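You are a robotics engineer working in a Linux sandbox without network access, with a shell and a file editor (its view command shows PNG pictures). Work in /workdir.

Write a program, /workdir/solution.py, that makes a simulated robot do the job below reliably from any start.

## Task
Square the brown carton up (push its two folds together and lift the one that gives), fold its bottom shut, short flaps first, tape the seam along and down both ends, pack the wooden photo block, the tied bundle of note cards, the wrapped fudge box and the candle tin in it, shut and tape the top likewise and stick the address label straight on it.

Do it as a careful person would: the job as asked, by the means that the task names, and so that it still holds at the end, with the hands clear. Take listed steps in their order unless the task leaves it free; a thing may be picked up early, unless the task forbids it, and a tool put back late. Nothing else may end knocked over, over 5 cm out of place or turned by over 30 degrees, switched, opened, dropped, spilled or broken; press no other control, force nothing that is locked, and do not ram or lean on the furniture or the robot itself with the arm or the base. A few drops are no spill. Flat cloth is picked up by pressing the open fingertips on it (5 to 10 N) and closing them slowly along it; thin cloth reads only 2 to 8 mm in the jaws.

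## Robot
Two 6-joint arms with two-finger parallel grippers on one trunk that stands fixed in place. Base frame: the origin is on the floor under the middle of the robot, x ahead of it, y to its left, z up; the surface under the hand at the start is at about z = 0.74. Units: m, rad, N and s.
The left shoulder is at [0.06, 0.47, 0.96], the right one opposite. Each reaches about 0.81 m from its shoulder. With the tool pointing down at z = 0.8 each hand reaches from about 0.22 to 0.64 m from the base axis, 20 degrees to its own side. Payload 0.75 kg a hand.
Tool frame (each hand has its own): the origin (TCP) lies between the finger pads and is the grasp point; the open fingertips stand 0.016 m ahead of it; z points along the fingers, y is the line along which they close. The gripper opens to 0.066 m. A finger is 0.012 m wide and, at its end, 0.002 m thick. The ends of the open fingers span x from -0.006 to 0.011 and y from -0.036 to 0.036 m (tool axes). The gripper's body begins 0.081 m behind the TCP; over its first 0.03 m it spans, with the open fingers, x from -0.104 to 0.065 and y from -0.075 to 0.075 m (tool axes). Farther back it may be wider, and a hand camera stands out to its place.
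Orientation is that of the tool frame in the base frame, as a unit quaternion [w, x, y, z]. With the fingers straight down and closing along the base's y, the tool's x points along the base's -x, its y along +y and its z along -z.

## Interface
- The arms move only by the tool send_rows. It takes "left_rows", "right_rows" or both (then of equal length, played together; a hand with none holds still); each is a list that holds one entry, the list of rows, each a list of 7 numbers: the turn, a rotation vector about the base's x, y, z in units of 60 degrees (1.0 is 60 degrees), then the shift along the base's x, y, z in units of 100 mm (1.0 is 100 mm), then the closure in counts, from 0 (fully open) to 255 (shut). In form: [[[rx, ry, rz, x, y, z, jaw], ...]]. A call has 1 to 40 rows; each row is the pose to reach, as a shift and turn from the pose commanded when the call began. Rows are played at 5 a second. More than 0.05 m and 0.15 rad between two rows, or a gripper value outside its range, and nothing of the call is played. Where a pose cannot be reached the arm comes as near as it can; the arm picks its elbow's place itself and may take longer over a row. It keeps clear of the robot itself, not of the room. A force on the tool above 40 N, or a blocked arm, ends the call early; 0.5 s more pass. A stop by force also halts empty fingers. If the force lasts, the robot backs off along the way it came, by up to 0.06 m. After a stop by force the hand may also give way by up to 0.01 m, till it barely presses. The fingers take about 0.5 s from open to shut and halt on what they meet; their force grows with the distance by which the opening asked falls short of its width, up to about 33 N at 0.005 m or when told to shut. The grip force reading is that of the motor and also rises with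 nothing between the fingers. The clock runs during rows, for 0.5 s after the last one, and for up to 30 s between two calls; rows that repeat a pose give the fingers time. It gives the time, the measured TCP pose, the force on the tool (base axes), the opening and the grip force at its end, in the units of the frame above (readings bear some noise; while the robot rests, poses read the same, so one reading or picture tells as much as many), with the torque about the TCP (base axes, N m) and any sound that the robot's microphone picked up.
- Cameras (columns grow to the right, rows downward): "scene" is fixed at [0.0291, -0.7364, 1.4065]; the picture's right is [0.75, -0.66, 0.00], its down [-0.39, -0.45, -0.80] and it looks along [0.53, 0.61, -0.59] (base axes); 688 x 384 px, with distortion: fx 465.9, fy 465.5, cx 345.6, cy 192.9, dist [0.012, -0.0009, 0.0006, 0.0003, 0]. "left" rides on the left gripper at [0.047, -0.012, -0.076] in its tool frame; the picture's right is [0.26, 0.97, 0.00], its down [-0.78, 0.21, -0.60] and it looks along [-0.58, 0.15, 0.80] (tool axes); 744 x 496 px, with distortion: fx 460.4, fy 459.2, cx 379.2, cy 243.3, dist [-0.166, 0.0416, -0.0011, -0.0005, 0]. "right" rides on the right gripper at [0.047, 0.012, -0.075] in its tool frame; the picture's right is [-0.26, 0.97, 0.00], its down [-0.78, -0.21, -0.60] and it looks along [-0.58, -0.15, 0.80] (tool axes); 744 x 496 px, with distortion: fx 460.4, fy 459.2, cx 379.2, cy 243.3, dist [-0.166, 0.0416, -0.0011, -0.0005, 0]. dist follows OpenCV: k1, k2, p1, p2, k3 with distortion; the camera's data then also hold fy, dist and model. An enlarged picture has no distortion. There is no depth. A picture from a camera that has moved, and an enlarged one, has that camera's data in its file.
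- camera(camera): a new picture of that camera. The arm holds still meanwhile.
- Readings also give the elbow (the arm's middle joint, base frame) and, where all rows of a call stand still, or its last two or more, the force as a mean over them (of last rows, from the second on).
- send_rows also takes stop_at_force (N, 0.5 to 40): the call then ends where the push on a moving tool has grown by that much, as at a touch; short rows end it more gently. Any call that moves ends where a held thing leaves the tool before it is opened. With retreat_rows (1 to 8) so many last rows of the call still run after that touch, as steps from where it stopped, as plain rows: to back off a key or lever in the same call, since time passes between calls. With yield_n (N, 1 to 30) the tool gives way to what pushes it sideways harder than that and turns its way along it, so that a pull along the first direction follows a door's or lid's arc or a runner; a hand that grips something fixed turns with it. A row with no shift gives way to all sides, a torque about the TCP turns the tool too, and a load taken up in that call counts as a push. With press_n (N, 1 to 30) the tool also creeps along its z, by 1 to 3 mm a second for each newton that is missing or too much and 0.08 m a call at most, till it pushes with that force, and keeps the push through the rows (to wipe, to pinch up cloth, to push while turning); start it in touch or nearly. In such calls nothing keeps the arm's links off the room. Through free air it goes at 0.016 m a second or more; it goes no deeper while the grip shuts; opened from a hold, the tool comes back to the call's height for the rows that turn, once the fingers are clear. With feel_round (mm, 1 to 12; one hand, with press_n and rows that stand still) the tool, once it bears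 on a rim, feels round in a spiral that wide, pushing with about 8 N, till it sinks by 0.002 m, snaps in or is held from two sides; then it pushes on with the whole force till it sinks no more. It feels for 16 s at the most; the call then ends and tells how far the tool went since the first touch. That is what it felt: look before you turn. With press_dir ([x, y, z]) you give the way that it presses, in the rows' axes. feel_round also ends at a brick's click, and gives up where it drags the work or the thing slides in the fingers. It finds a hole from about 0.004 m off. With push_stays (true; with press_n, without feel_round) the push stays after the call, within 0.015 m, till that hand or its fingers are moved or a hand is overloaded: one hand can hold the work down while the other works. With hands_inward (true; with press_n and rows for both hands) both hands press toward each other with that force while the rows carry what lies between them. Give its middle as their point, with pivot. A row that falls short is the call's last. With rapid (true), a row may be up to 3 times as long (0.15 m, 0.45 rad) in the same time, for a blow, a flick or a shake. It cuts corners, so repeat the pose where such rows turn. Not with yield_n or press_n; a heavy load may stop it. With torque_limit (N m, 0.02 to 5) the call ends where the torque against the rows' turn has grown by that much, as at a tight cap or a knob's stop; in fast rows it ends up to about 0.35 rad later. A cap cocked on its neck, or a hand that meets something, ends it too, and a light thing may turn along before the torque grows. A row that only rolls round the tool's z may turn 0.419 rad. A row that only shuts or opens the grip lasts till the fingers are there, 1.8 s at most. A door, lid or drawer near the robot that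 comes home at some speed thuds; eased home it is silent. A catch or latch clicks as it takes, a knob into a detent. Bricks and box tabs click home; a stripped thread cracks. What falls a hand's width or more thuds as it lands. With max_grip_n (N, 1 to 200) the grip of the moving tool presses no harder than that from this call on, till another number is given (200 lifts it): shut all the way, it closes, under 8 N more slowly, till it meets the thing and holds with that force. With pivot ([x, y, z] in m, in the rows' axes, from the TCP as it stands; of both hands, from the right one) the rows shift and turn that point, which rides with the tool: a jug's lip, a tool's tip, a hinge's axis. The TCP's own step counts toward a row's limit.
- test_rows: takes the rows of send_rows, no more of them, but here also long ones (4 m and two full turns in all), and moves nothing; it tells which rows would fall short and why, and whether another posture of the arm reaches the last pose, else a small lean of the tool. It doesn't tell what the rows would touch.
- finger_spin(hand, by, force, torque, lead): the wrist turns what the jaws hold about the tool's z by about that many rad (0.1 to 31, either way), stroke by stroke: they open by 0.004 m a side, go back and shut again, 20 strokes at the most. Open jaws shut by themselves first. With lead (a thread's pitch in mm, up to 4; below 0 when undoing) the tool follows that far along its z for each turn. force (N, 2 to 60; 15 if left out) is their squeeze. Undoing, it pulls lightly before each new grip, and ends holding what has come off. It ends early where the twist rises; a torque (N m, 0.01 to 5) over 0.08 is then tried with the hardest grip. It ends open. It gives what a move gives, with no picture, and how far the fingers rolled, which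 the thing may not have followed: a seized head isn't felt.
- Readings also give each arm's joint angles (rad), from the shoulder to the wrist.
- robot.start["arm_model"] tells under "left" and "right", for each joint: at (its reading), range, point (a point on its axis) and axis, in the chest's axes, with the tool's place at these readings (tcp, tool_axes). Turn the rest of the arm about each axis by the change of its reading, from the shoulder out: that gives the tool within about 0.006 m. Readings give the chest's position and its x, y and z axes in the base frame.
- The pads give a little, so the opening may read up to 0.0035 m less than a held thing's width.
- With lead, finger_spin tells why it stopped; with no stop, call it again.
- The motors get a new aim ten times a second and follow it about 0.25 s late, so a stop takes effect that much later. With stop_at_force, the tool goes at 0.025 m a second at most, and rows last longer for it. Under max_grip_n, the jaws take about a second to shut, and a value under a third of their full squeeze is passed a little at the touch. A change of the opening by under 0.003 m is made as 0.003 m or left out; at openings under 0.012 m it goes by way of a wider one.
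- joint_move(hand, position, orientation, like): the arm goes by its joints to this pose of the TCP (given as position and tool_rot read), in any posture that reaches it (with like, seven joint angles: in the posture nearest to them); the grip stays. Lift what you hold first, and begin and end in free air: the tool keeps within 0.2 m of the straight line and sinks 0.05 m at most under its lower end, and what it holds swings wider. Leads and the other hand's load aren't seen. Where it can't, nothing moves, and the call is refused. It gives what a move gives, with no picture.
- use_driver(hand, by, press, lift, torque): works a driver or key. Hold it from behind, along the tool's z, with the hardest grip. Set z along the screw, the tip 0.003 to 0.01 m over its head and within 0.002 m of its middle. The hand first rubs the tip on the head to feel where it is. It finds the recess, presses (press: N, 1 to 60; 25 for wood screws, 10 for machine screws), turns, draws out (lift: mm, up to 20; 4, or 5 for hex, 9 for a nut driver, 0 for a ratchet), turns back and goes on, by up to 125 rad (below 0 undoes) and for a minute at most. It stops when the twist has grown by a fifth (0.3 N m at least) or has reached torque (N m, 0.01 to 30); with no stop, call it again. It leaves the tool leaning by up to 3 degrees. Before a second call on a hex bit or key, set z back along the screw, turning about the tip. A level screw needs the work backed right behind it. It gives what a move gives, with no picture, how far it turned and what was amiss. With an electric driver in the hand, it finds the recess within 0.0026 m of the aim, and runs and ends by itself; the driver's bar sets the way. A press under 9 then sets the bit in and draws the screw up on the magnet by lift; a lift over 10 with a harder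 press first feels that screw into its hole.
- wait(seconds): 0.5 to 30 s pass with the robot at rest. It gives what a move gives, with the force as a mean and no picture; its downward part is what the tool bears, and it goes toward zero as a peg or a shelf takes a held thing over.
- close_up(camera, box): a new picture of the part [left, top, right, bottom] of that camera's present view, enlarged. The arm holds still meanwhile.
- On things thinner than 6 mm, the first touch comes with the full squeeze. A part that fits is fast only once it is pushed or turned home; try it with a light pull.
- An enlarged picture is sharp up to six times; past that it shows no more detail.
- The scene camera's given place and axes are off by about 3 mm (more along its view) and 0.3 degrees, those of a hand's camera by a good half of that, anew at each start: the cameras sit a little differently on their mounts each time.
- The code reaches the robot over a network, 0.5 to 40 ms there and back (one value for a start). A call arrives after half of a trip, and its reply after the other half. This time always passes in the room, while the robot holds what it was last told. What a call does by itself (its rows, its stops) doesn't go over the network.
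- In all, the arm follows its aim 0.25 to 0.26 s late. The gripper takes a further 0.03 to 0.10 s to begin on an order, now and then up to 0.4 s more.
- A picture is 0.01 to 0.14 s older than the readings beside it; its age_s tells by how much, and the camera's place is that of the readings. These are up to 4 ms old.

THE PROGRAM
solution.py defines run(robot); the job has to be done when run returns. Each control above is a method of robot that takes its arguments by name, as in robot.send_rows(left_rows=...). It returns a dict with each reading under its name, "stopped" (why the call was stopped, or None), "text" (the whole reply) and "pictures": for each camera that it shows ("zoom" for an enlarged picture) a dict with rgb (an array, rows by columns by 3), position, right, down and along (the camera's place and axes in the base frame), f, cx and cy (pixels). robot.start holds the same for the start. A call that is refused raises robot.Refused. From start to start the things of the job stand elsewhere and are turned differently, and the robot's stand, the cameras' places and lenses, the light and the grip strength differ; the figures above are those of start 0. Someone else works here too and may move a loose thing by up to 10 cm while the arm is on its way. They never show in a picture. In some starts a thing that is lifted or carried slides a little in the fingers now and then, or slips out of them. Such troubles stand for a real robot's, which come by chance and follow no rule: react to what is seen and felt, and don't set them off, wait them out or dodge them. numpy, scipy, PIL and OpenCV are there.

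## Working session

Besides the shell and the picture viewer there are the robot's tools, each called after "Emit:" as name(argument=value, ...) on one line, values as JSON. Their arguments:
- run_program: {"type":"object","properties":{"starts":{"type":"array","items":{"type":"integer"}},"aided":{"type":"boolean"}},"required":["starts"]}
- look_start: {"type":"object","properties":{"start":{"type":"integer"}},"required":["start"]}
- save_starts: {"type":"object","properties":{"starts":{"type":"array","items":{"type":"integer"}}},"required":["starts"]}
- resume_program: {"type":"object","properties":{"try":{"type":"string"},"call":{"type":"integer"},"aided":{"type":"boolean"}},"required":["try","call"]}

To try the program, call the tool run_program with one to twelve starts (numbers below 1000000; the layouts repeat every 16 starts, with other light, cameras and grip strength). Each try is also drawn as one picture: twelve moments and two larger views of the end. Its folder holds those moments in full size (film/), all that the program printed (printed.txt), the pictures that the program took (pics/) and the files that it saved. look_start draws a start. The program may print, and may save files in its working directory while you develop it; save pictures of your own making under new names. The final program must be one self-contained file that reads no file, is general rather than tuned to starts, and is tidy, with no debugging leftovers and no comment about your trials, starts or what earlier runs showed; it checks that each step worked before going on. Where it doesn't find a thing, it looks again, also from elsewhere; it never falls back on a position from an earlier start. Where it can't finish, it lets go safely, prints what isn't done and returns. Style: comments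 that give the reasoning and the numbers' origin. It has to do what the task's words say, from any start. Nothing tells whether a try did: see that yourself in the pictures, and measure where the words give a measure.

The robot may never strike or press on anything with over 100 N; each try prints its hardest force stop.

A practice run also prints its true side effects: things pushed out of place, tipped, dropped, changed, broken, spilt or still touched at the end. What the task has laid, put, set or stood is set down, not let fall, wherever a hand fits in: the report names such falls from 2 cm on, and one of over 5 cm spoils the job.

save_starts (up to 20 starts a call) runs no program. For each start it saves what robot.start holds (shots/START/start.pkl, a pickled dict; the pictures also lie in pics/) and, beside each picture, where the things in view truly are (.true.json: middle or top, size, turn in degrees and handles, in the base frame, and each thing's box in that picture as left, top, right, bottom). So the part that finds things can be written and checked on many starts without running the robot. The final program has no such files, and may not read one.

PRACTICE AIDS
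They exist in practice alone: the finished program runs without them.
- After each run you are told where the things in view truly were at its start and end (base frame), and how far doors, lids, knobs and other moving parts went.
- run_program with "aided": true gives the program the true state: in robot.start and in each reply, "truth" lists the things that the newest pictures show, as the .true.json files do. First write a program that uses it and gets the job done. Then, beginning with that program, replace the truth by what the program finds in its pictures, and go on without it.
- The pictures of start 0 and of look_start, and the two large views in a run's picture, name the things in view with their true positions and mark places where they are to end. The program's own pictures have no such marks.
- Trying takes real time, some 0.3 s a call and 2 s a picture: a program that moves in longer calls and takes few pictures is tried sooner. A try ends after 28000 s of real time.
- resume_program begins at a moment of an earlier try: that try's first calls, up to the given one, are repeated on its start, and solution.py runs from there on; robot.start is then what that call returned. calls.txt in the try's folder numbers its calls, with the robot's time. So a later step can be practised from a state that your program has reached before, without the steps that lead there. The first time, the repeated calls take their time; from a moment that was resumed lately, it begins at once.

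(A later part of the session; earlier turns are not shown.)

```bash
cd /workdir && cat src/h_bench.py
```

```text
GAP = 0.025  # what a travelling arm keeps clear: for the tracking error, cut corners and the models' roughness
EASE = 0.15  # rad from the joint limits; the command lies up to 0.1 rad beyond the pose under a push
TRUNK = [block(-0.23, 0.18, -0.62, 0.62, 0.6, 0.82), block(-0.25, -0.12, -0.06, 0.06, 0, 1.6)]  # the arms' deck, the mast

Hand = collections.namedtuple("Hand", "arm T width flip", defaults=(SHUT, False))


def gate(flip):
    """Joint angles high up, ahead of the shoulder, at which the wrist can change the way it is bent."""
    return vec(0, -0.4, 1.7, 0, -0.35 if flip else 0.35, 0)


class Sweep:
    """The room that a step takes with these hands and solids, and how well the arms reach their poses."""

    def __init__(self, hands, solids=()):
        self.hands, self.solids = list(hands), list(solids)

    def __add__(self, other):
        return Sweep(self.hands + other.hands, self.solids + other.solids)

    def points(self):
        return np.concatenate([h.arm.skin(h.arm.chain.ik(h.T, h.flip), h.width) for h in self.hands] +
                              [solid.skin(0.025) for solid in self.solids])

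    @property
    def low(self):
        """The points at which a ware would be in the way; the tallest is 0.035 m high."""
        return self.points[self.points[:, 2] < TABLE + 0.047]

    def merit(self, solids, gap=GAP, ease=EASE):
        """1 with reach and room to spare, below 0 without."""
        merit = 1.0
        for h in self.hands:
            merit = min(merit, h.arm.ease(h.T, h.flip) / ease)
            if merit < 0:
                return merit
        return min(merit, clearance(self.points, solids, gap) / gap)


def choose(options, merit, what):
    """Of the pairs (cost, option), the option whose merit exceeds its cost by most."""
    best, top = None, -math.inf
    for cost, option in sorted(options, key=lambda pair: pair[0]):
        if 1 - cost <= top:
            break
        value = merit(option)
        if value > 0 and value - cost > top:
            best, top = option, value - cost
    if best is None:
        raise NoRoom(f"there is no room or reach for {what}")
    return best


def shortest_way(arm, nodes, clear):
    """From the first of the joint angles `nodes` to the second. Only the legs of the best way so far are tested."""
    places = np.array([arm.chain.fk(q)[:3, 3] for q in nodes])
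    cost = 0.1 + joint_gap(nodes[:, None], nodes) + 3 * np.linalg.norm(places[:, None] - places, axis=2)
    passed = set()
    for _ in range(600):
        toward = shortest_path(cost, indices=1, return_predecessors=True)[1]
        if toward[0] < 0:
            break
        way = [0]
        while way[-1] != 1:
            way.append(toward[way[-1]])
        for leg in zip(way, way[1:]):
            if leg not in passed and not all(map(clear, joint_line(*nodes[list(leg)], 0.06))):
                cost[leg] = cost[leg[::-1]] = math.inf
                break
            passed.add(leg)
        else:
            return nodes[way[1:]]


class Bench(Rig):
    """The robot with what it knows of the table."""

    def __init__(self, robot):
        super().__init__(robot)
        self.wares, self.flat, self.gun, self.label = wares(), flat_carton(), tape_gun(), address_label()
        self.box = None
        self.front = self.edge = None  # x of the table's front edge, y of its left one
        self.table, self.backdrop = block(0.2, 1.2, -1.3, 0.5, 0.5, TABLE), []
        self.grey = {}  # the table's colour in each hand's camera
        self.spots = {}  # where the carton is to be for each step
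        self.wanted = np.zeros((0, 3))  # low points that later steps will sweep

    def other(self, arm):
        return self.right if arm is self.left else self.left

    def solids(self, things):
        return [solid for thing in things if thing and thing.place is not None for solid in thing.solids]

    def fixtures(self, *but):
        """What has to stay where it is."""
        return TRUNK + self.backdrop + self.solids(t for t in (self.gun, self.label) if t not in but)

    def things(self, *but):
        """All that stands on the table."""
        return self.fixtures(*but) + self.solids(t for t in self.wares + [self.flat, self.box] if t not in but)

    def room(self, arm):
        return self.things() + [self.table] + self.other(arm).solids + self.other(arm).cargo

    def route(self, arm, start, end):
        """Joint angles, from start (left out) to end, between which straight joint moves keep clear of the room."""
        solids, width = self.room(arm), max(arm.jaw, round(arm.width, 3))
        ends = [(arm.chain.fk(q), clearance(arm.skin(q, width), solids, GAP)) for q in (start, end)]

        def clear(q):
            # Where an end lies nearer than GAP to something, the way has only to gain room from there.
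            p = arm.chain.fk(q)[:3, 3]
            need = min(GAP, *(room + gain * np.linalg.norm(p - T[:3, 3]) for T, room in ends)) - 0.003
            return clearance(arm.skin(q, width), solids, GAP) >= need

        vias = [arm.chain.ik(PARK[arm.side]), gate(start[4] < 0)]
        for gain, turns in ((0.15, [0]), (0.08, [90, 180, 270]), (0.03, [45, 135, 225, 315])):
            for q, (T, _) in zip((start, end), ends):
                back = unit((arm.chain.shoulder - T[:3, 3]) * vec(1, 1, 0))
                ways = [far * rot_z(turn * DEG) @ back for turn in turns for far in (0.025, 0.08)]
                if turns == [0]:
                    ways += [0 * Z, -0.06 * T[:3, 2]]
                    vias += [q - vec(0, lift, 0, 0, 0, 0) for lift in (0.2, 0.5)]
                vias += [arm.chain.ik(shifted(T, Z * up + way), q[4] < 0) for up in (0.01, 0.04, 0.1, 0.2) for way in ways]
            nodes = [start, end] + [q for q in vias if arm.chain.margin(q) > 0.05 and q[4] * start[4] > 0 and clear(q)]
            way = shortest_way(arm, np.array(nodes), clear)
            if way is not None:
                return way
        raise NoRoom(f"the {arm.side} arm finds no free way")

    def travel(self, arm, T, flip=False, jaw=None):
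        """Through free air to the pose T."""
        end = arm.chain.ik(T, flip)
        if end is None:
            raise Failed(f"the {arm.side} arm can't reach {np.round(T[:3, 3], 3)}")
        if flip != arm.flip:
            self.travel(arm, arm.chain.fk(gate(arm.flip)), arm.flip)
            self.jump(arm, gate(flip))
        for q in self.route(arm, arm.q_goal, end):
            self.swing(arm, arm.chain.fk(q))
        if jaw is not None and jaw != arm.jaw:
            self.grip(arm, jaw)

    def park(self, *arms):
        for arm in arms or self.arms:
            if gap(arm.goal, PARK[arm.side])[0] > 0.01:
                self.travel(arm, PARK[arm.side], jaw=None if arm.thing else OPEN)

    def picture(self, arm, subject):
        """A picture from where the hand is, with all that may hide the subject."""
        return Picture(self.look(arm), self.grey[arm.side], self.other(arm).solids + self.things(subject)[len(TRUNK):])

    def view(self, arms, subject, target, way, distance):
        """A picture of the target from about this direction and distance, by the arm that does it best."""
        spokes = aim(way, X + Y)
        options = [(off / 90 + abs(far - 1) + abs(roll) / 900 + 0.2 * k, (arm, eye, roll * DEG))
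                   for k, arm in enumerate(arms) for far in (1, 0.85, 1.2) for roll in range(-120, 121, 40)
                   for off in (0, 12, 25, 40) for turn in range(0, 360 if off else 1, 45)
                   for eye in [target + far * distance * spokes @ rot_z(turn * DEG) @ rot_y(off * DEG) @ Z]]
        rooms = {arm: self.room(arm) for arm in arms}
        near = target + ring(0, 0, 0.2 * distance, 0, 8)

        def merit(option):
            arm, eye, roll = option
            hidden = np.any([solid.hides(eye, near) for solid in self.other(arm).solids], axis=0).mean()
            return Sweep([Hand(arm, eye_pose(arm, eye, target, roll), OPEN)]).merit(rooms[arm], 0.035) - hidden

        arm, eye, roll = choose(options, merit, f"a look at the {subject.name}")
        self.travel(arm, eye_pose(arm, eye, target, roll), jaw=OPEN)
        return self.picture(arm, subject)

    def nearer_first(self, point):
        return sorted((arm for arm in self.arms if not arm.thing),
                      key=lambda arm: np.linalg.norm(point - arm.chain.shoulder))

    def seek(self, thing):
        """Look for a thing that isn't where it was, from one new place after another."""
        middle, pictures = apply(thing.T, thing.middle), []
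        for k, aside in enumerate([(0, 0), (0, 0.1), (0, -0.1), (0.08, 0), (-0.08, 0)]):
            target = middle + vec(*aside, 0)
            with contextlib.suppress(NoRoom):
                pictures.append(self.view(self.nearer_first(target), thing, target, vec(-0.3, 3 * aside[1], 1), 0.36))
                reach = 0.14 + 0.04 * k + np.linalg.norm(thing.middle[:2])
                if thing.find(pictures, middle[:2] - reach, middle[:2] + reach):
                    return
        raise Failed(f"the {thing.name} can't be found")

    def confirm(self, thing, *pictures):
        """Take the thing's exact place from the pictures. If it has moved, find it and have the step begin anew."""
        before, hands = thing.T, [(arm, arm.goal, arm.flip) for arm in self.arms]
        near = thing.check(pictures, thing.place) or thing.find(pictures, thing.place[:2] - 0.05, thing.place[:2] + 0.05)
        if not near:
            self.seek(thing)
        distance, angle = gap(before, thing.T)
        if distance > 0.012 or angle > 0.2:
            raise Moved(f"the {thing.name} keeps moving")
        if not near:
            self.park()
            for hand in hands:
                self.travel(*hand)

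    def see_box(self, within=0.02, loose=(), arms=None):
        """Fit the box to a picture from either side, and to more if these don't show it."""
        box, pictures = self.box, []
        middle = apply(box.T, Z * box.rim)
        for k, way in enumerate([(-0.5, -0.5, 1), (-0.4, 0.6, 1), (-0.8, 0, 1), (0, 0, 1)]):
            able = arms or self.nearer_first(middle + 2 * Y * way[1])
            pictures.append(self.view(able, box, middle, vec(*way), 0.36 if k < 2 else 0.42))
            if k and box.find(pictures, within if k == 1 else 0.12, loose):
                return pictures
        raise Failed("the box can't be made out")

    def feel(self, arm, way, most=0.03):
        """Go on in small steps until the fingers meet something: the tool then stays 3 mm behind its goal."""
        free = arm.lag @ way
        for _ in range(round(most / 0.0025)):
            self.shift(arm, 0.0025 * way)
            if free - arm.lag @ way > 0.003:
                return
        raise Failed(f"the {arm.side} hand doesn't meet what it feels for")

    def hold(self, arm, thing, grasp, load):
        """From now on the thing rides with the hand."""
        arm.carry(thing, grasp, load)
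        arm.held_width, arm.taken_at, thing.place = arm.width, arm.goal, None

    def check(self, reply):
        """Also watches the grips. What has slipped out is taken to lie under the hand, until it is seen again."""
        lost = []
        for arm in self.arms:
            left_it = f"{arm.side} hand): the held thing left" in reply["text"]
            if arm.thing and (left_it or arm.width < arm.held_width - 0.008):
                thing, yaw = arm.thing, place_of(arm.pose @ inv(arm.grasp))[2]
                thing.place, thing.fallen = np.r_[(arm.tip - rot_z(yaw) @ thing.middle)[:2], yaw], True
                lost.append(thing.name)
                arm.carry()
        super().check(reply)
        if lost:
            raise Failed(f"the {lost[0]} has slipped from the fingers")

    def release(self, arm, jaw):
        arm.thing.place = place_of(arm.goal @ inv(arm.grasp))
        arm.carry()
        self.grip(arm, jaw, max_grip_n=200)

    def attempt(self, action, *args, tries=4):
        """Do an action that begins with a look, and do it again if it goes wrong."""
        why = None
        while True:
            try:
                if why:
                    self.recover(why)
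                return action(self, *args)
            except Failed as trouble:
                why = trouble
                tries -= 0.4 if isinstance(why, Moved) else 1
                if tries <= 0 or isinstance(why, NoRoom):
                    raise

    def recover(self, why):
        """Get back to where any step can begin: nothing pushed, the hands empty, and all things' places known."""
        empty_hands(self)
        for ware in self.wares:
            if ware.fallen:
                find_fallen(self, ware)
        if self.gun.fallen:
            fetch_gun(self)


# Camera places as for the calibration, in a row over the table.
SURVEY_EYES = {"left": [(0.36, 0.33, 1.17, 0), (0.36, 0.2, 1.17, 0), (0.36, 0.07, 1.17, 0)],
               "right": [(0.36, -0.12, 1.2, 0), (0.36, -0.3, 1.2, 10), (0.36, -0.48, 1.2, -20), (0.36, -0.64, 1.2, 0)]}


def survey(bench):
    """Calibrate the arms and find the table and all the things."""
    slanted, steep = calibrate(bench), []
    for moved in ((0, 0, 0, 0), (-0.04, 0, -0.05, 20), (0.04, 0, -0.08, -20)):
        eyes = {side: np.add(places, moved) for side, places in SURVEY_EYES.items()}
        steep += tour(bench, eyes, lambda eye: vec(eye[0] + 0.05, eye[1], TABLE))
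        bench.grey = {arm.side: table_grey([view for view in steep if view.arm is arm]) for arm in bench.arms}
        above, aside = ([Picture(view, bench.grey[view.arm.side]) for view in views] for views in (steep, slanted))
        missing = find_things(bench, above, above + aside)
        if not missing:
            return
    raise Failed(f"the {missing} can't be found")


def find_things(bench, above, around):
    """Returns the name of something that the pictures don't show, if there is any."""
    front, clear = straight_edge(above, 0.18, 0.36, (-0.55, 0.12), 0)
    edge, also = straight_edge(around, 0.05, 0.55, (front + 0.02, front + 0.35), 1)
    back, too = straight_edge(around, front + 0.3, front + 0.5, (edge - 0.68, edge - 0.38), 0)
    if min(clear, also, too) < 0.2:
        return "table's edge"
    # The leaflet, 0.42 m wide, stands on the line `back` and leans away by 36 degrees. Other things stand behind it.
    leaflet = block(-0.012, 0.03, -0.25, 0.25, 0, 0.33).moved(pose((back, edge - 0.525, TABLE), rot_y(36 * DEG)))
    bench.front, bench.edge = front, edge
    bench.backdrop = [leaflet, block(back + 0.06, 1.2, -1.3, 0.6, TABLE, TABLE + 0.2)]
    areas = [(ware, above, (front, -0.25), (back, edge)) for ware in bench.wares]
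    areas += [(bench.flat, above, (front + 0.05, -0.45), (back - 0.08, 0.05)),
              (bench.gun, above, (front + 0.22, -0.85), (back + 0.08, -0.28)),
              (bench.label, around, (front + 0.22, -0.2), (back + 0.04, edge - 0.05))]
    missing = [thing.name for thing, *area in areas if thing.place is None and not thing.find(*area)]
    return missing and missing[0]


def touch_table(bench):
    """The cameras leave the height open by some 4 mm; each hand feels the table to settle it."""
    for arm in bench.arms:
        side = 1 if arm is bench.left else -1
        options = [(abs(x - 0.38) + abs(y - side * 0.1) + lean / 100, hand_at((x, y, TABLE), 0, side * lean, closing))
                   for x in np.arange(bench.front + 0.03, 0.55, 0.02) for y in np.arange(-0.6, bench.edge - 0.03, 0.02)
                   for lean in (0, 12) for closing in (Y, side * X)]
        T = choose(options, lambda T: Sweep([Hand(arm, T)]).merit(bench.things()), "feeling the table")
        bench.travel(arm, shifted(T, 0.05 * Z), jaw=SHUT)
        bench.go(arm, shifted(T, 0.013 * Z), step=0.012)
        bench.feel(arm, -Z)
        arm.chain.shoulder[2] += TABLE - arm.tip[2]
        arm.goal = arm.chain.fk(arm.q_goal)
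        bench.shift(arm, 0.06 * Z)
        bench.park(arm)
```

```bash
cd /workdir && cat src/i_carry.py src/m_label.py; cat lib.py; cat src/x_dev.py
```

```text
PEEK = pose((0.045, 0, -0.1))  # from a grasp to where the camera sees the thing clear of the fingers


def grasps(ware):
    """Pairs (cost, tool pose in the ware's axes) for taking it across its narrow side, by its upper part."""
    return [(abs(lean) / 100 + abs(side) / 25, at_tip(Z * ware.grip_level, R))
            for turn in range(0, 360, 30 if ware.round else 180) for lean in range(-24, 25, 8) for side in (-7, 0, 7)
            for R in [rot_z(turn * DEG) @ aim(-Z, X) @ rot_y(lean * DEG) @ rot_x(side * DEG)]]


def grasp_merit(bench, arm, ware, T):
    """The fingers must keep off what is to stay in place, but may brush a loose neighbour."""
    sweep = Sweep(Hand(arm, P, ware.width + 0.012) for P in (T, shifted(T, 0.035 * Z), T @ PEEK))
    loose = bench.solids(t for t in bench.wares + [bench.flat] if t is not ware)
    merit = sweep.merit([solid.grown(0.003) for solid in bench.fixtures()] + bench.solids([bench.box]), 0.012)
    return merit if merit <= 0 else min(merit, (clearance(sweep.points, loose) + 0.003) / 0.01)


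def holds_on(bench, ware):
    """Each arm's best few ways to take a ware where it lies: pairs (cost, (arm, grasp))."""
    holds = []
    for arm in bench.arms:
        rated = [(cost, grasp_merit(bench, arm, ware, ware.T @ G), G) for cost, G in grasps(ware)]
        holds += sorted(((cost + 1 - merit, (arm, G)) for cost, merit, G in rated if merit > 0), key=lambda p: p[0])[:10]
    return holds


def pick_up(bench, arm, ware, G):
    bench.park(bench.other(arm))
    bench.travel(arm, ware.T @ G @ PEEK, jaw=OPEN)
    bench.confirm(ware, bench.picture(arm, ware))
    T = ware.T @ G
    bench.go(arm, shifted(T, 0.03 * Z), jaw=ware.width + 0.012)
    bench.settle(arm)
    bench.go(arm, T, step=0.01)
    if arm.lag[2] < 0.005:
        bench.grip(arm, SHUT, max_grip_n=12)  # 5 times the heaviest ware's need, and too little to dent a box
    if not -0.006 < arm.width - ware.width < 0.004:
        bench.grip(arm, ware.width + 0.012)
        bench.shift(arm, 0.05 * Z)
        raise Failed(f"the fingers miss the {ware.name}")
    bench.hold(arm, ware, G, 0.08)
    bench.shift(arm, 0.03 * Z, step=0.015)


def put_down(bench, arm, T, on_top=False):
    """Lower the held ware to the tool pose T, let go and rise. Tells whether it got down, not onto another thing.

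    It may have slid in the fingers by as much as they reach down its sides, and then lands that much earlier.
    """
    ware = arm.thing
    for height in (0.022, 0.011, 0):
        bench.go(arm, shifted(T, height * Z), step=0.012 if height else 0.005)
        if arm.lag[2] > 0.007:
            break
        if height:
            bench.settle(arm, tries=1)
    down = arm.pose[2, 3] - T[2, 3] < 0.016
    if not (down or on_top):
        bench.shift(arm, 0.03 * Z)
        raise Failed(f"the {ware.name} comes down on something")
    bench.release(arm, ware.width + 0.008)
    bench.shift(arm, 0.035 * Z, step=0.012)
    return down


def move_ware(bench, ware, places, use=lambda place: 1):
    """Take a ware to the best of the pairs (cost, place); use(place) tells how well a place serves."""
    options = [(a + b, (*hold, place)) for a, hold in holds_on(bench, ware) for b, place in places]

    def merit(option):
        arm, G, place = option
        value = 1.4 * grasp_merit(bench, arm, ware, on_table(*place) @ G) - 0.4  # here there is a choice, so no tight fit
        return value if value <= 0 else min(value, use(place))

    arm, G, place = choose(options, merit, f"moving the {ware.name}")
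    pick_up(bench, arm, ware, G)
    T = on_table(*place) @ G
    bench.travel(arm, shifted(T, 0.03 * Z))
    put_down(bench, arm, T)


def free_places(bench, ware, busy, cost):
    """The best places, by cost(places), for a ware: on the table, off the points `busy` and with room for fingers."""
    places = np.stack(np.meshgrid(np.arange(bench.front + 0.03, 0.62, 0.012), np.arange(-0.3, bench.edge - 0.03, 0.012),
                                  np.arange(0, 180, 45) * DEG), -1).reshape(-1, 3)
    body, bays = (spread_out(part.skin(0.02), places) for part in (ware.parts[0], ware.bay))

    def room(points, solids):
        flat = points.reshape(-1, 3)
        return np.min([solid.distance(flat) for solid in solids], axis=0).reshape(len(places), -1).min(1)

    def off(points):
        return cKDTree(np.r_[points[:, :2], [[9, 9]]]).query(body[..., :2])[0].min(1)

    others = [other for other in bench.wares if other is not ware and other.place is not None]
    loose = bench.solids(others + [bench.flat, bench.box])
    inside = np.minimum(body[..., 0].min(1) - bench.front, bench.edge - body[..., 1].max(1))
    free = (inside > 0.008) & (off(busy) > 0.016) & (room(body, loose) > 0.008) & (room(body, bench.fixtures()) > 0.02)
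    hemmed = room(body, [other.bay.moved(other.T) for other in others] + TRUNK) < 0
    costs = cost(places) + 0.3 * (off(bench.wanted) < 0.02) + 0.3 * (room(bays, loose) < 0) + 0.3 * hemmed
    best = np.flatnonzero(free)[np.argsort(costs[free])]
    # Neighbouring places are alike, so beyond the first few only every fifth is kept.
    return [(costs[i], places[i]) for i in np.r_[best[:20], best[20:300:5]]]


def move_aside(bench, ware, busy):
    """Off the points `busy`, and to the left where there is room."""
    if clearance(busy, ware.solids) < 0.01:
        move_ware(bench, ware, free_places(bench, ware, busy, lambda p: 0.5 * (bench.edge - p[:, 1])))


def clear_table(bench):
    """The wares are easiest to get at while the carton lies flat, so they go now where no step will meet them."""
    for ware in sorted(bench.wares, key=lambda ware: -ware.place[1]):
        with contextlib.suppress(NoRoom):
            bench.attempt(move_aside, ware, bench.wanted)


def make_room(bench, sweep):
    """Move the wares that are in the way of a step aside."""
    for _ in range(10):
        blocking = [ware for ware in bench.wares if ware.place is not None and clearance(sweep.low, ware.solids) < 0.01]
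        if not blocking:
            return
        costs = {ware: min([cost for cost, _ in holds_on(bench, ware)], default=9) for ware in blocking}
        bench.attempt(move_aside, min(blocking, key=lambda ware: costs[ware] - 3 * ware.place[1]), sweep.low)
    raise Failed("the wares stay in the way")


def plan_shove(bench, thing, place, holds):
    """Plan to slide a thing to a place with one of the holds: pairs (cost, hands in the thing's axes).

    Gives the hands and the stations on the way, and clears that way.
    """
    A, B = thing.T, on_table(*place)
    aside = [shifted(A, d) for d in (0.04 * Y, -0.04 * Y, -0.04 * X)] + [shifted(B, -0.1 * X)]
    vias = [[], [pose(B[:3, 3], A[:3, :3])], [pose(A[:3, 3], B[:3, :3])]] + [[via] for via in aside]

    def sweep(option):
        hands, stations = option
        way = [A] + [F for a, b in zip([A] + stations, stations) for F in line(a, b, 0.03, 0.15)]
        return (Sweep(hand._replace(T=F @ shifted(hand.T, 0.045 * Z) @ pose(-0.03 * Z)) for F in (A, B) for hand in hands) +
                Sweep((hand._replace(T=F @ hand.T) for F in way for hand in hands),
                      (part.moved(F) for F in way[1:] for part in thing.parts)))

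    fixtures = bench.fixtures(thing) + bench.solids([bench.box] * (thing is not bench.box))
    fixtures = [solid.grown(-0.004) for solid in fixtures]  # the thing may lie right beside them at first
    options = [(cost + 0.05 * len(via), (hands, via + [B])) for cost, hands in holds for via in vias]
    option = choose(options, lambda option: sweep(option).merit(fixtures, 0.015), f"moving the {thing.name}")
    make_room(bench, sweep(option))
    return option


def plan_stage(bench, thing, place, holds):
    """The same, but for only a part of the way if no one hold stays within reach for all of it."""
    for share in (1, 0.7, 0.5, 0.25):
        with contextlib.suppress(NoRoom):
            return plan_shove(bench, thing, place_of(blend(thing.T, on_table(*place), share)), holds)
    raise NoRoom(f"there is no room or reach for moving the {thing.name}")


def shove(bench, thing, hands, stations):
    """The hands have hold of the thing; take it through the stations. Their pushes turn with it."""
    way = [F for a, b in zip([thing.T] + stations, stations) for F in line(a, b, 0.012, 0.06)]
    bench.play({hand.arm: [F @ hand.T for F in way] for hand in hands},
               pushes={hand.arm: [(F @ inv(thing.T))[:3, :3] @ hand.arm.push for F in way] for hand in hands})
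    bench.settle(*(hand.arm for hand in hands), within=0.004, tries=1)
    thing.place = place_of(way[-1])


def is_at(thing, place, slack=1.0):
    distance, angle = gap(thing.T, on_table(*place))
    return distance < 0.012 * slack and angle < 5 * DEG * slack


PINCH = -0.04  # the label stands out over its feeder from x = -0.057 to -0.034
# The fingertips' x and height in the label's axes, and their pitch. Drawn off backward and up, the label peels free.
PEELING = [(PINCH, -0.001, 15), (-0.05, 0.009, 15), (-0.09, 0.019, 15), (-0.14, 0.049, 15), (-0.14, 0.12, 15)]
# The free end hangs down and lands first, so the hand draws back as it sinks and the label lies down without a hump.
LAYING = [(-0.026, 0.062, 15), (-0.028, 0.042, 15), (-0.036, 0.024, 17), (PINCH, 0.011, 20)]


def pinching(F, skew, x, z, pitch, back=0.0):
    """The left hand, closing upright; `skew` turns it about the fingertips, and `back` draws it back along itself."""
    return F @ at_tip(vec(x, 0, z) - back * heading(skew), rot_z(skew) @ aim(rot_y(pitch * DEG) @ X, Z))


def dabbing(F, x, z):
    return F @ hand_at((x, 0, z), 11, 0, -Y)


def label_frames(bench, box):
    return shifted(bench.label.T, LABEL_LEVEL * Z), shifted(box.T, box.top * Z)


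def label_sweeps(bench, box, skew):
    F, top = label_frames(bench, box)
    fetch = [pinching(F, skew, *stop) for stop in PEELING + [(*PEELING[0], 0.06)]]
    lay = [pinching(top, skew, *stop) for stop in LAYING + [(*LAYING[-1], 0.09)]]
    dabs = [Hand(bench.right, dabbing(top, x, z), 0.043) for x in (0.04, -0.047) for z in (0, 0.06)]
    return [Sweep(Hand(bench.left, T, 0.022, True) for T in poses) for poses in (fetch, lay)] + [Sweep(dabs, box.solids)]


def plan_label(bench):
    """Where the box is to stand, and the skew of the pinch. The level hand needs the room before the feeder."""
    def merit(option):
        box = Box(option[0], RIM_UPRIGHT, [90] * 4)
        fetch, lay, dabs = label_sweeps(bench, box, option[1])
        value = min(fetch.merit(bench.fixtures(bench.label) + box.solids), (lay + dabs).merit(bench.fixtures()))
        return value if value <= 0 or option[0] is bench.box.place else min(value, caging_merit(bench, box))

    places = [(0, bench.box.place)] + [(0.15 - y / 5, vec(x, y, yaw * DEG)) for x in bench.front + vec(0.09, 0.13)
                                       for y in np.arange(-0.26, -0.05, 0.04) for yaw in (-90, -70, -50)]
    return choose([(cost + abs(skew) / 100, (place, skew * DEG)) for cost, place in places for skew in (0, 15, -15, -30, -40)],
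                  merit, "the address label")


def take_label(bench, skew):
    label, arm = bench.label, bench.left
    middle = label.T[:3, 3] + LABEL_LEVEL * Z
    bench.confirm(label, *(bench.view([arm], label, middle, way, 0.24) for way in (vec(-0.3, 0.1, 1), vec(-1, 0.5, 0.8))))
    F = shifted(label.T, LABEL_LEVEL * Z)
    bench.travel(arm, pinching(F, skew, PINCH, 0.004, 15, 0.055), flip=True, jaw=0.022)
    bench.settle(arm)
    bench.go(arm, pinching(F, skew, *PEELING[0]), step=0.01)
    bench.settle(arm)
    bench.grip(arm, SHUT, max_grip_n=200)
    bench.go(arm, *(pinching(F, skew, *stop) for stop in PEELING[1:-1]), step=0.007)
    bench.go(arm, pinching(F, skew, *PEELING[-1]))


def dab(bench, top, x):
    arm = bench.right
    bench.go(arm, dabbing(top, x, 0.015))
    arm.push = -6 * Z
    bench.go(arm, dabbing(top, x, 0.001), step=0.005)


def lay_label(bench, skew):
    """The left hand lays the label along the seam; the right one presses it on, the far end first."""
    left, right = bench.arms
    top = label_frames(bench, bench.box)[1]
    bench.travel(left, pinching(top, skew, LAYING[0][0], 0.11, 15), flip=True)
    bench.go(left, pinching(top, skew, *LAYING[0]))
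    bench.settle(left)
    bench.go(left, *(pinching(top, skew, *stop) for stop in LAYING[1:]), step=0.005)
    bench.travel(right, dabbing(top, 0.04, 0.07), jaw=0.043)
    for x in (0.04, 0.005):
        dab(bench, top, x)
        if x > 0.01:
            right.push = np.zeros(3)
            bench.go(right, dabbing(top, x, 0.015), step=0.008)
    bench.grip(left, 0.008)
    for back, step in ((0.012, 0.004), (0.045, 0.008), (0.09, 0.02)):
        bench.go(left, pinching(top, skew, *LAYING[-1], back), step=step)
    bench.park(left)
    for x in (0.005, -0.022, -0.047, 0.047):
        dab(bench, top, x)
        right.push = np.zeros(3)
        bench.go(right, dabbing(top, x, 0.015), step=0.008)
    bench.go(right, dabbing(top, 0.047, 0.07))


def label_once(bench):
    place, skew = plan_label(bench)
    slide_box(bench, place)
    bench.park(bench.right)
    take_label(bench, skew)
    lay_label(bench, skew)
    pictures, box = bench.see_box(), bench.box
    label = stuck_label(box.top, box.place[2])
    if not label.find(pictures, box.place[:2] - 0.05, box.place[:2] + 0.05):
        raise Failed("the label isn't on the box")
    return gap(label.T, box.T)[1]


def stick_label(bench):
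    askew = bench.attempt(label_once)
    if askew > 8 * DEG:
        raise Failed(f"the label is {askew / DEG:.0f} degrees askew")
import json,pickle,glob,os,sys,time
from PIL import Image
for _f in sorted(glob.glob('/workdir/src/[a-w]_*.py')): exec(compile(open(_f).read(),_f,'exec'))
np.set_printoptions(suppress=True,precision=4,linewidth=200)
def load(path):
    j=json.load(open(path.replace('.png','.json'))); j['rgb']=np.array(Image.open(path).convert('RGB')); return View(j)
def save(a,f='/workdir/v/m.png'): Image.fromarray(a).save(f)
class FakeRobot:
    def __init__(s,start): s.start=start
def fake_rig(n=0): return Rig(FakeRobot(pickle.load(open(f'/workdir/shots/{n}/start.pkl','rb'))))
def tile(ims,cols,w=None,f='/workdir/v/m.png'):
    if w: ims=[cv2.resize(i,(w,int(i.shape[0]*w/i.shape[1])),interpolation=cv2.INTER_AREA) for i in ims]
    H=max(i.shape[0] for i in ims);W=max(i.shape[1] for i in ims); M=np.zeros((H*((len(ims)+cols-1)//cols),W*cols,3),np.uint8)
    for k,i in enumerate(ims): M[(k//cols)*H:(k//cols)*H+i.shape[0],(k%cols)*W:(k%cols)*W+i.shape[1]]=i if i.ndim==3 else i[...,None]
    save(M,f)
def views(run,rig=None):
    out=[]
    for f in sorted(glob.glob(f'/workdir/runs/{run}/views/*.pkl')):
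        v=View.__new__(View); v.__dict__.update(pickle.load(open(f,'rb'))); v.rgb=cv2.imdecode(v.rgb,1); v.n=int(os.path.basename(f)[:4]); v.side=v.arm
        if v.arm:
            a=type('A',(),{})(); a.mount=v.mount; a.side=v.arm; v.arm=a
        out.append(v)
    return out
def last(): return sorted(os.listdir('/workdir/runs'))[-1]
def ortho(v,F,u0,u1,v0,v1,res=0.0005,grid=0.01):
    us=np.arange(u0,u1,res); vs=np.arange(v1,v0,-res)
    P=apply(F,np.stack(np.broadcast_arrays(us[None,:],vs[:,None],0.0),-1)); uv=v.project(P).astype(np.float32)
    im=cv2.remap(v.rgb,uv[...,0],uv[...,1],cv2.INTER_CUBIC)
    if grid:
        for a in np.arange(math.ceil(u0/grid),u1/grid):
            for b in np.arange(math.ceil(v0/grid),v1/grid):
                big=a%5==0 and b%5==0; c=(int(round((a*grid-u0)/res)),int(round((v1-b*grid)/res))); cv2.circle(im,c,2 if big else 1,(0,255,0) if big else (0,255,255),-1)
                if big: cv2.putText(im,f'{a*grid*1000:.0f},{b*grid*1000:.0f}',(c[0]+2,c[1]-3),0,0.33,(0,255,0))
    return im
def overlay(v,parts,col=(0,255,0),im=None):
    im=v.rgb.copy() if im is None else im; eye=v.T[:3,3]
    for k,p in enumerate(parts):
        e=apply(p.T,p.edges(eye,0.006))
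        if not len(e): continue
        keep=np.ones(len(e),bool)
        for j,q in enumerate(parts):
            if j!=k: keep&=~q.grown(-0.0005).hides(eye,e.mean(1))
        for a,b in v.project(e[keep]):
            if max(abs(a).max(),abs(b).max())<5000: cv2.line(im,tuple((a*16).astype(int)),tuple(((a+b)*8).astype(int)),col,1,cv2.LINE_AA,4)
    return im
def mark(run,k):
    class U(pickle.Unpickler):
        def persistent_load(s,n): return globals()[n]
    d=Bench.__new__(Bench); d.__dict__.update(U(open(f'/workdir/runs/{run}/marks/{k}.pkl','rb')).load())
    if d.box and not hasattr(d.box,'taped'): d.box.taped=False
    return d


import pickle, builtins, os, time, traceback, sys
np.set_printoptions(suppress=True,precision=4,linewidth=200)
_LOG=open('out.txt','w')
def print(*a): builtins.print(*a,file=_LOG,flush=True)
RESUME=None; STOP=99; main=None; SPY=True
_D=None
class _P(pickle.Pickler):
    def persistent_id(s,o): return o.__name__ if isinstance(o,type) and globals().get(o.__name__) is o and o.__module__=='<run_path>' else None
class _U(pickle.Unpickler):
    def persistent_load(s,n): return globals()[n]
def where(n=2):
    f=sys._getframe(1); names=[]
    while f:
        c=f.f_code.co_name
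        if c not in('call','play','go','both','shift','grip','swing','look','placed','attempt','where','check','accept','_accept','_baccept','recover','travel','run','picture') and not c.startswith(('<','_')) and f.f_code.co_filename==where.__code__.co_filename: names.append(c)
        f=f.f_back
    return '<'.join(names[:n])
TRUE={'photo block':'wooden photo block','note cards':'tied bundle of note cards','fudge box':'wrapped fudge box','candle tin':'candle tin','tape gun':'red tape gun','address label':'address label'}
def true_place(d,name):
    t=d.truth.get(TRUE.get(name))
    if name=='box':
        t=d.truth.get('brown carton inside')
        return t and vec(*t['top'][:2],t['yaw']*DEG)
    if not t: return None
    T=pose(t['centre'],rot_z(t['yaw']*DEG))
    if name=='tape gun': T=T@pose((0.1455,-0.0475,0))
    if name=='address label': T=T@pose(R=rot_z(math.pi/2))
    return place_of(T)
def _err(name,p):
    t=true_place(_D,name)
    return '' if t is None else f' err {np.round((p[:2]-t[:2])*1e3,1)} {wrap(p[2]-t[2],math.pi)/DEG:.1f}'
def flapstate(d):
    return ' '.join(''.join(w[0] for w in k[13:].replace(' flap','').split())+f"={t['now']:.0f}" for k,t in sorted(d.truth.items()) if 'now' in t and 'carton' in k and abs(t['now'])>1.5 and k[13:] not in('back wall','right wall'))
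_ta,_ba=Thing.accept,Box.accept
def _accept(s,fit,colour):
    ok=_ta(s,fit,colour); print(f'[{_D.n}]   {"saw" if ok else "NOT"} {s.name} {np.round(fit.p*(1,1,1/DEG),3)} sup {fit.support:.2f} col {colour:.2f}{_err(s.name,fit.p)} @{where(3)}'); return ok
def _baccept(s,fit):
    ok=_ba(s,fit); print(f'[{_D.n}]   {"saw" if ok else "NOT"} box {np.round(fit.p[:2],3)} {np.round(fit.p[2:]/DEG)} sup {fit.support:.2f}{_err("box",fit.p)} | {flapstate(_D)} @{where(3)}'); return ok
Thing.accept,Box.accept=_accept,_baccept
class Dev(Bench):
    def __init__(s,robot):
        s.n=0; s.truth={}; s.now={}; s.log=[]; s.last=robot.start; s.mem={}; s.k=0; s.t=0; s.said=None
        Bench.__init__(s,robot); s.note(robot.start)
    def note(s,r):
        if r.get('truth'): s.now={t['name']:t for t in r['truth']}; s.truth.update(s.now)
    def call(s,name,**kw):
        s.n+=1
        try: r=Bench.call(s,name,**kw)
        except Failed as e: print(f'[{s.n}] REFUSED {name} {e} @{where()}'); raise
        s.last=r; s.note(r)
        ex=[l for l in r['text'].split('\n') if not l.startswith(('left_','right_','chest','time','left joints','right joints','stops so far'))]
        if ex and name not in('camera','close_up'):
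            key=(ex[0][:10],where())
            if key!=s.said or 'snap' in ex[0]: print(f'[{s.n}] !',[e[:260] for e in ex],'@',where())
            s.said=key
        if 'time' in r: s.t=r['time']
        s.log.append((s.n,name,where(3),{k:v for k,v in kw.items() if 'rows' not in k},[(a.pose,a.goal,a.force,a.width) for a in s.arms],r.get('truth')))
        return r
    def recover(s,why): print(f'[{s.n}] RETRY: {why}'); Bench.recover(s,why)
    def hold(s,arm,thing,*a): print(f'[{s.n}]   {arm.side} holds {thing.name} w={arm.width}'); Bench.hold(s,arm,thing,*a)
    def placed(s,view,source):
        v=Bench.placed(s,view,source); d=dict(v.__dict__); d['arm']=source and source.side; d['truth']=s.now; d['mount']=source and source.mount
        d['hands']=[(a.q.copy(),a.width) for a in s.arms]; d['where']=where(3); d['poses']=[a.pose for a in s.arms]
        d['box']=s.box and (s.box.state,s.box.rim); d['grey']=source and s.grey.get(source.side); d['table']=TABLE
        d['rgb']=cv2.imencode('.png',v.rgb)[1]; os.makedirs('views',exist_ok=True); pickle.dump(d,open(f'views/{s.n:04d}.pkl','wb')); return v
    def show(s,a,tag='',F=np.eye(4)):
        e=rotvec(a.pose[:3,:3]@a.goal[:3,:3].T)/DEG
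        print(f"[{s.n}] {tag} {a.side[0]} tip={np.round(apply(inv(F),a.tip),4)} lag={np.round(a.lag@F[:3,:3]*1000,1)} rot={np.round(e,1)} F={np.round(a.force@F[:3,:3],1)} w={a.width}")
    def mark(s,name):
        st={k:v for k,v in s.__dict__.items() if k not in('robot','log','last')}
        os.makedirs('marks',exist_ok=True); f=open(f'marks/{name}.pkl','wb'); _P(f).dump(st); f.close(); print('== mark',name,'call',s.n,'t',round(s.t))
    def spy(s,tag=''):
        v=s.look(None); t=true_place(s,'box'); print(f'[{s.n}] spy',tag,t is not None and np.round(t*(1,1,1/DEG),3),flapstate(s)); return v
_sg=see_gun
def see_gun(d):
    _sg(d); print(f'[{d.n}]   gun roller off {np.round((GUN_GRIP-d.right.grasp)[:3,3]*1e3,1)} w={d.right.width}')
def upgrade(d):
    for old,new in zip(d.wares+[d.flat,d.gun,d.label],wares()+[flat_carton(),tape_gun(),address_label()]):
        place=old.place; old.__dict__.update(new.__dict__); old.place=place
def steps(d,stop=99):
    acts=[a for _,acts in STEPS for a in acts]
    while d.k<min(stop,len(acts)):
        t0=time.process_time(); a=acts[d.k]; a(d); d.k+=1
        if a is plan_spots: print('   ',{k:np.round(np.multiply(v,(1,1,1/DEG,1/DEG)[:len(v)]),3).tolist() for k,v in d.spots.items()},d.front,d.edge)
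        if SPY and d.k>3: d.spy()
        print(f'   {a.__name__} done, cpu {time.process_time()-t0:.0f}'); d.mark(d.k)
def run(robot):
    global _D
    if RESUME:
        c=[_U(open(f'/workdir/runs/{r}/marks/{m}.pkl','rb')).load() for r,m in (RESUME if isinstance(RESUME,list) else [RESUME])]
        d=Dev.__new__(Dev); d.__dict__.update(min(c,key=lambda st:abs(st['t']-robot.start.get('time',0))+1e3*np.linalg.norm(st['left'].read[:3,3]-robot.start.get('left_position',0)))); d.robot=robot; d.log=[]; d.last=robot.start; d.said=None
        if d.box and not hasattr(d.box,'taped'): d.box.taped=False
        upgrade(d)
    else: d=Dev(robot)
    _D=d
    try:
        if main: main(d,d.left,d.right)
        else: steps(d,STOP)
        print('END')
    except Exception as e: print(f'[{d.n}] FAILED',repr(e),[f'{f.name}:{f.lineno}' for f in traceback.extract_tb(e.__traceback__)][2:])
    finally: pickle.dump(d.log,open('log.pkl','wb'))
def turned(T, axis, angle, about):
    R = rot(axis, angle)
    return pose(about + R @ (T[:3, 3] - about), R @ T[:3, :3])
```

```bash
cd /workdir && sed -n 1,60p runs/100_start63/out.txt | cut -c1-230; echo ------; sed -n 1,50p runs/100_start62/out.txt | cut -c1-230
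```

```text
[55]   NOT photo block [ 0.353  0.064 81.82 ] sup 0.48 col 0.31 err [18.6 -4.3] 0.8 @find<find_things<survey
[55]   saw note cards [  0.468   0.063 -57.222] sup 0.95 col 0.92 err [-3.1 -0.7] -0.2 @find<find_things<survey
[55]   saw fudge box [ 0.4    0.171 75.968] sup 0.91 col 0.93 err [-2.9 -0.7] -0.0 @find<find_things<survey
[55]   saw candle tin [0.486 0.231 0.   ] sup 0.82 col 0.90 err [-2.5 -1.4] -77.0 @find<find_things<survey
[55]   saw flat carton [   0.386   -0.184 -107.823] sup 0.60 col 0.88 @find<find_things<survey
[55]   saw tape gun [ 0.603 -0.524  1.229] sup 0.91 col 2.75 err [-6.7 -3.8] -0.8 @find<find_things<survey
[55]   saw address label [  0.589   0.146 -25.35 ] sup 0.96 col 1.05 err [-4.  -0.8] -0.3 @find<find_things<survey
[73]   saw photo block [ 0.331  0.067 81.019] sup 0.94 col 0.39 err [-2.7 -0.8] 0.0 @find<find_things<survey
   survey done, cpu 19
== mark 1 call 73 t 203
   touch_table done, cpu 1
== mark 2 call 99 t 244
    {'flat': [0.366, -0.1, -90.0, -75.0], 'work': [0.375, -0.08, -50.0], 'turn': [0.39, -0.08, -90.0], 'pack': [0.39, -0.27, -50.0]} 0.23600000000000004 0.35400000000000026
   plan_spots done, cpu 7
== mark 3 call 99 t 244
[101]   saw fudge box [ 0.401  0.171 76.075] sup 0.91 col 0.86 err [-2.  -0.5] 0.1 @confirm<pick_up<move_ware
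[106]   left holds fudge box w=0.0497
[120]   saw photo block [ 0.332  0.067 80.763] sup 0.90 col 0.54 err [-2. -1.] -0.2 @confirm<pick_up<move_ware
[125]   left holds photo block w=0.0534
[138]   saw note cards [  0.468   0.062 -57.178] sup 0.90 col 0.51 err [-2.8 -1.6] -0.2 @confirm<pick_up<move_ware
[141]   left holds note cards w=0.0515
[147] RETRY: the note cards comes down on something
[159]   saw note cards [  0.47    0.065 -57.712] sup 0.90 col 0.83 err [-1.9 -1.3] 0.3 @confirm<pick_up<move_ware
[164]   left holds note cards w=0.0515
[170] RETRY: the note cards comes down on something
[182]   saw note cards [  0.467   0.066 -58.009] sup 0.90 col 0.83 err [-2.1 -0.8] -0.0 @confirm<pick_up<move_ware
[187]   left holds note cards w=0.0513
[193] RETRY: the note cards comes down on something
[206]   saw note cards [  0.465   0.069 -58.047] sup 0.90 col 0.84 err [-2.7 -1.6] -0.0 @confirm<pick_up<move_ware
[211]   left holds note cards w=0.0515
[217] FAILED Failed('the note cards comes down on something') ['clear_table:1651', 'attempt:1463', 'move_aside:1644', 'move_ware:1614', 'put_down:1595']
------
[55]   saw photo block [ 0.335  0.081 55.465] sup 0.59 col 0.30 err [13.5  1.6] 89.5 @find<find_things<survey
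[55]   saw note cards [ 0.444  0.091 84.497] sup 0.92 col 0.90 err [-0.7 -1.5] -0.5 @find<find_things<survey
[55]   saw fudge box [ 0.302  0.26  25.904] sup 0.93 col 0.87 err [-2.  -1.5] -0.1 @find<find_things<survey
[55]   saw candle tin [0.407 0.22  0.   ] sup 0.84 col 0.91 err [-2.2 -0.2] 83.0 @find<find_things<survey
[55]   saw flat carton [  0.467  -0.134 -79.496] sup 0.59 col 0.95 @find<find_things<survey
[55]   saw tape gun [ 0.58  -0.503  9.15 ] sup 0.91 col 2.72 err [-7.1 -6. ] -0.8 @find<find_things<survey
[55]   saw address label [ 0.571  0.181 37.555] sup 0.94 col 1.05 err [-1.2 -1.1] 0.6 @find<find_things<survey
   survey done, cpu 16
== mark 1 call 55 t 139
   touch_table done, cpu 1
== mark 2 call 79 t 183
    {'flat': [0.368, -0.08, -90.0, -75.0], 'work': [0.375, -0.06, -50.0], 'turn': [0.36, -0.08, -90.0], 'pack': [0.39, -0.27, -50.0]} 0.23800000000000004 0.35400000000000026
   plan_spots done, cpu 8
== mark 3 call 79 t 183
[81]   saw candle tin [0.409 0.217 0.   ] sup 0.90 col 0.87 err [-0.4 -2.7] 83.0 @confirm<pick_up<move_ware
[84]   left holds candle tin w=0.0507
[97]   saw note cards [ 0.445  0.09  84.854] sup 0.90 col 0.86 err [ 0.2 -1.8] -0.1 @confirm<pick_up<move_ware
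[102]   left holds note cards w=0.0513
[104] ! ['stopped in row 1 (left hand): the held thing left the tool; the commanded pose is now the measured one'] @ move_ware<move_aside
[104] RETRY: a move ended early: stopped in row 1 (left hand): the held thing left the tool; the commanded pose is now the measured one
[110]   saw note cards [  0.444   0.091 -94.964] sup 0.89 col 0.86 err [-1. -1.] 0.0 @find<seek<find_fallen
[113]   saw note cards [  0.444   0.09  -94.854] sup 0.89 col 0.83 err [-1.2 -1.7] 0.1 @confirm<pick_up<move_ware
[118]   left holds note cards w=0.0513
[131]   saw photo block [ 0.334  0.079 56.498] sup 0.58 col 0.49 err [12.8 -0.4] -89.5 @confirm<pick_up<move_ware
[137] RETRY: the fingers miss the photo block
[139]   saw photo block [ 0.333  0.079 56.406] sup 0.58 col 0.46 err [13.  -0.3] -89.6 @confirm<pick_up<move_ware
[143] RETRY: the fingers miss the photo block
[145]   saw photo block [ 0.333  0.079 56.234] sup 0.59 col 0.44 err [12.9 -0.2] -89.8 @confirm<pick_up<move_ware
[151] RETRY: the fingers miss the photo block
[153]   saw photo block [ 0.334  0.077 55.936] sup 0.57 col 0.50 err [13.  -0.9] 89.9 @confirm<pick_up<move_ware
[157] FAILED Failed('the fingers miss the photo block') ['clear_table:1651', 'attempt:1463', 'move_aside:1644', 'move_ware:1611', 'pick_up:1575']
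```

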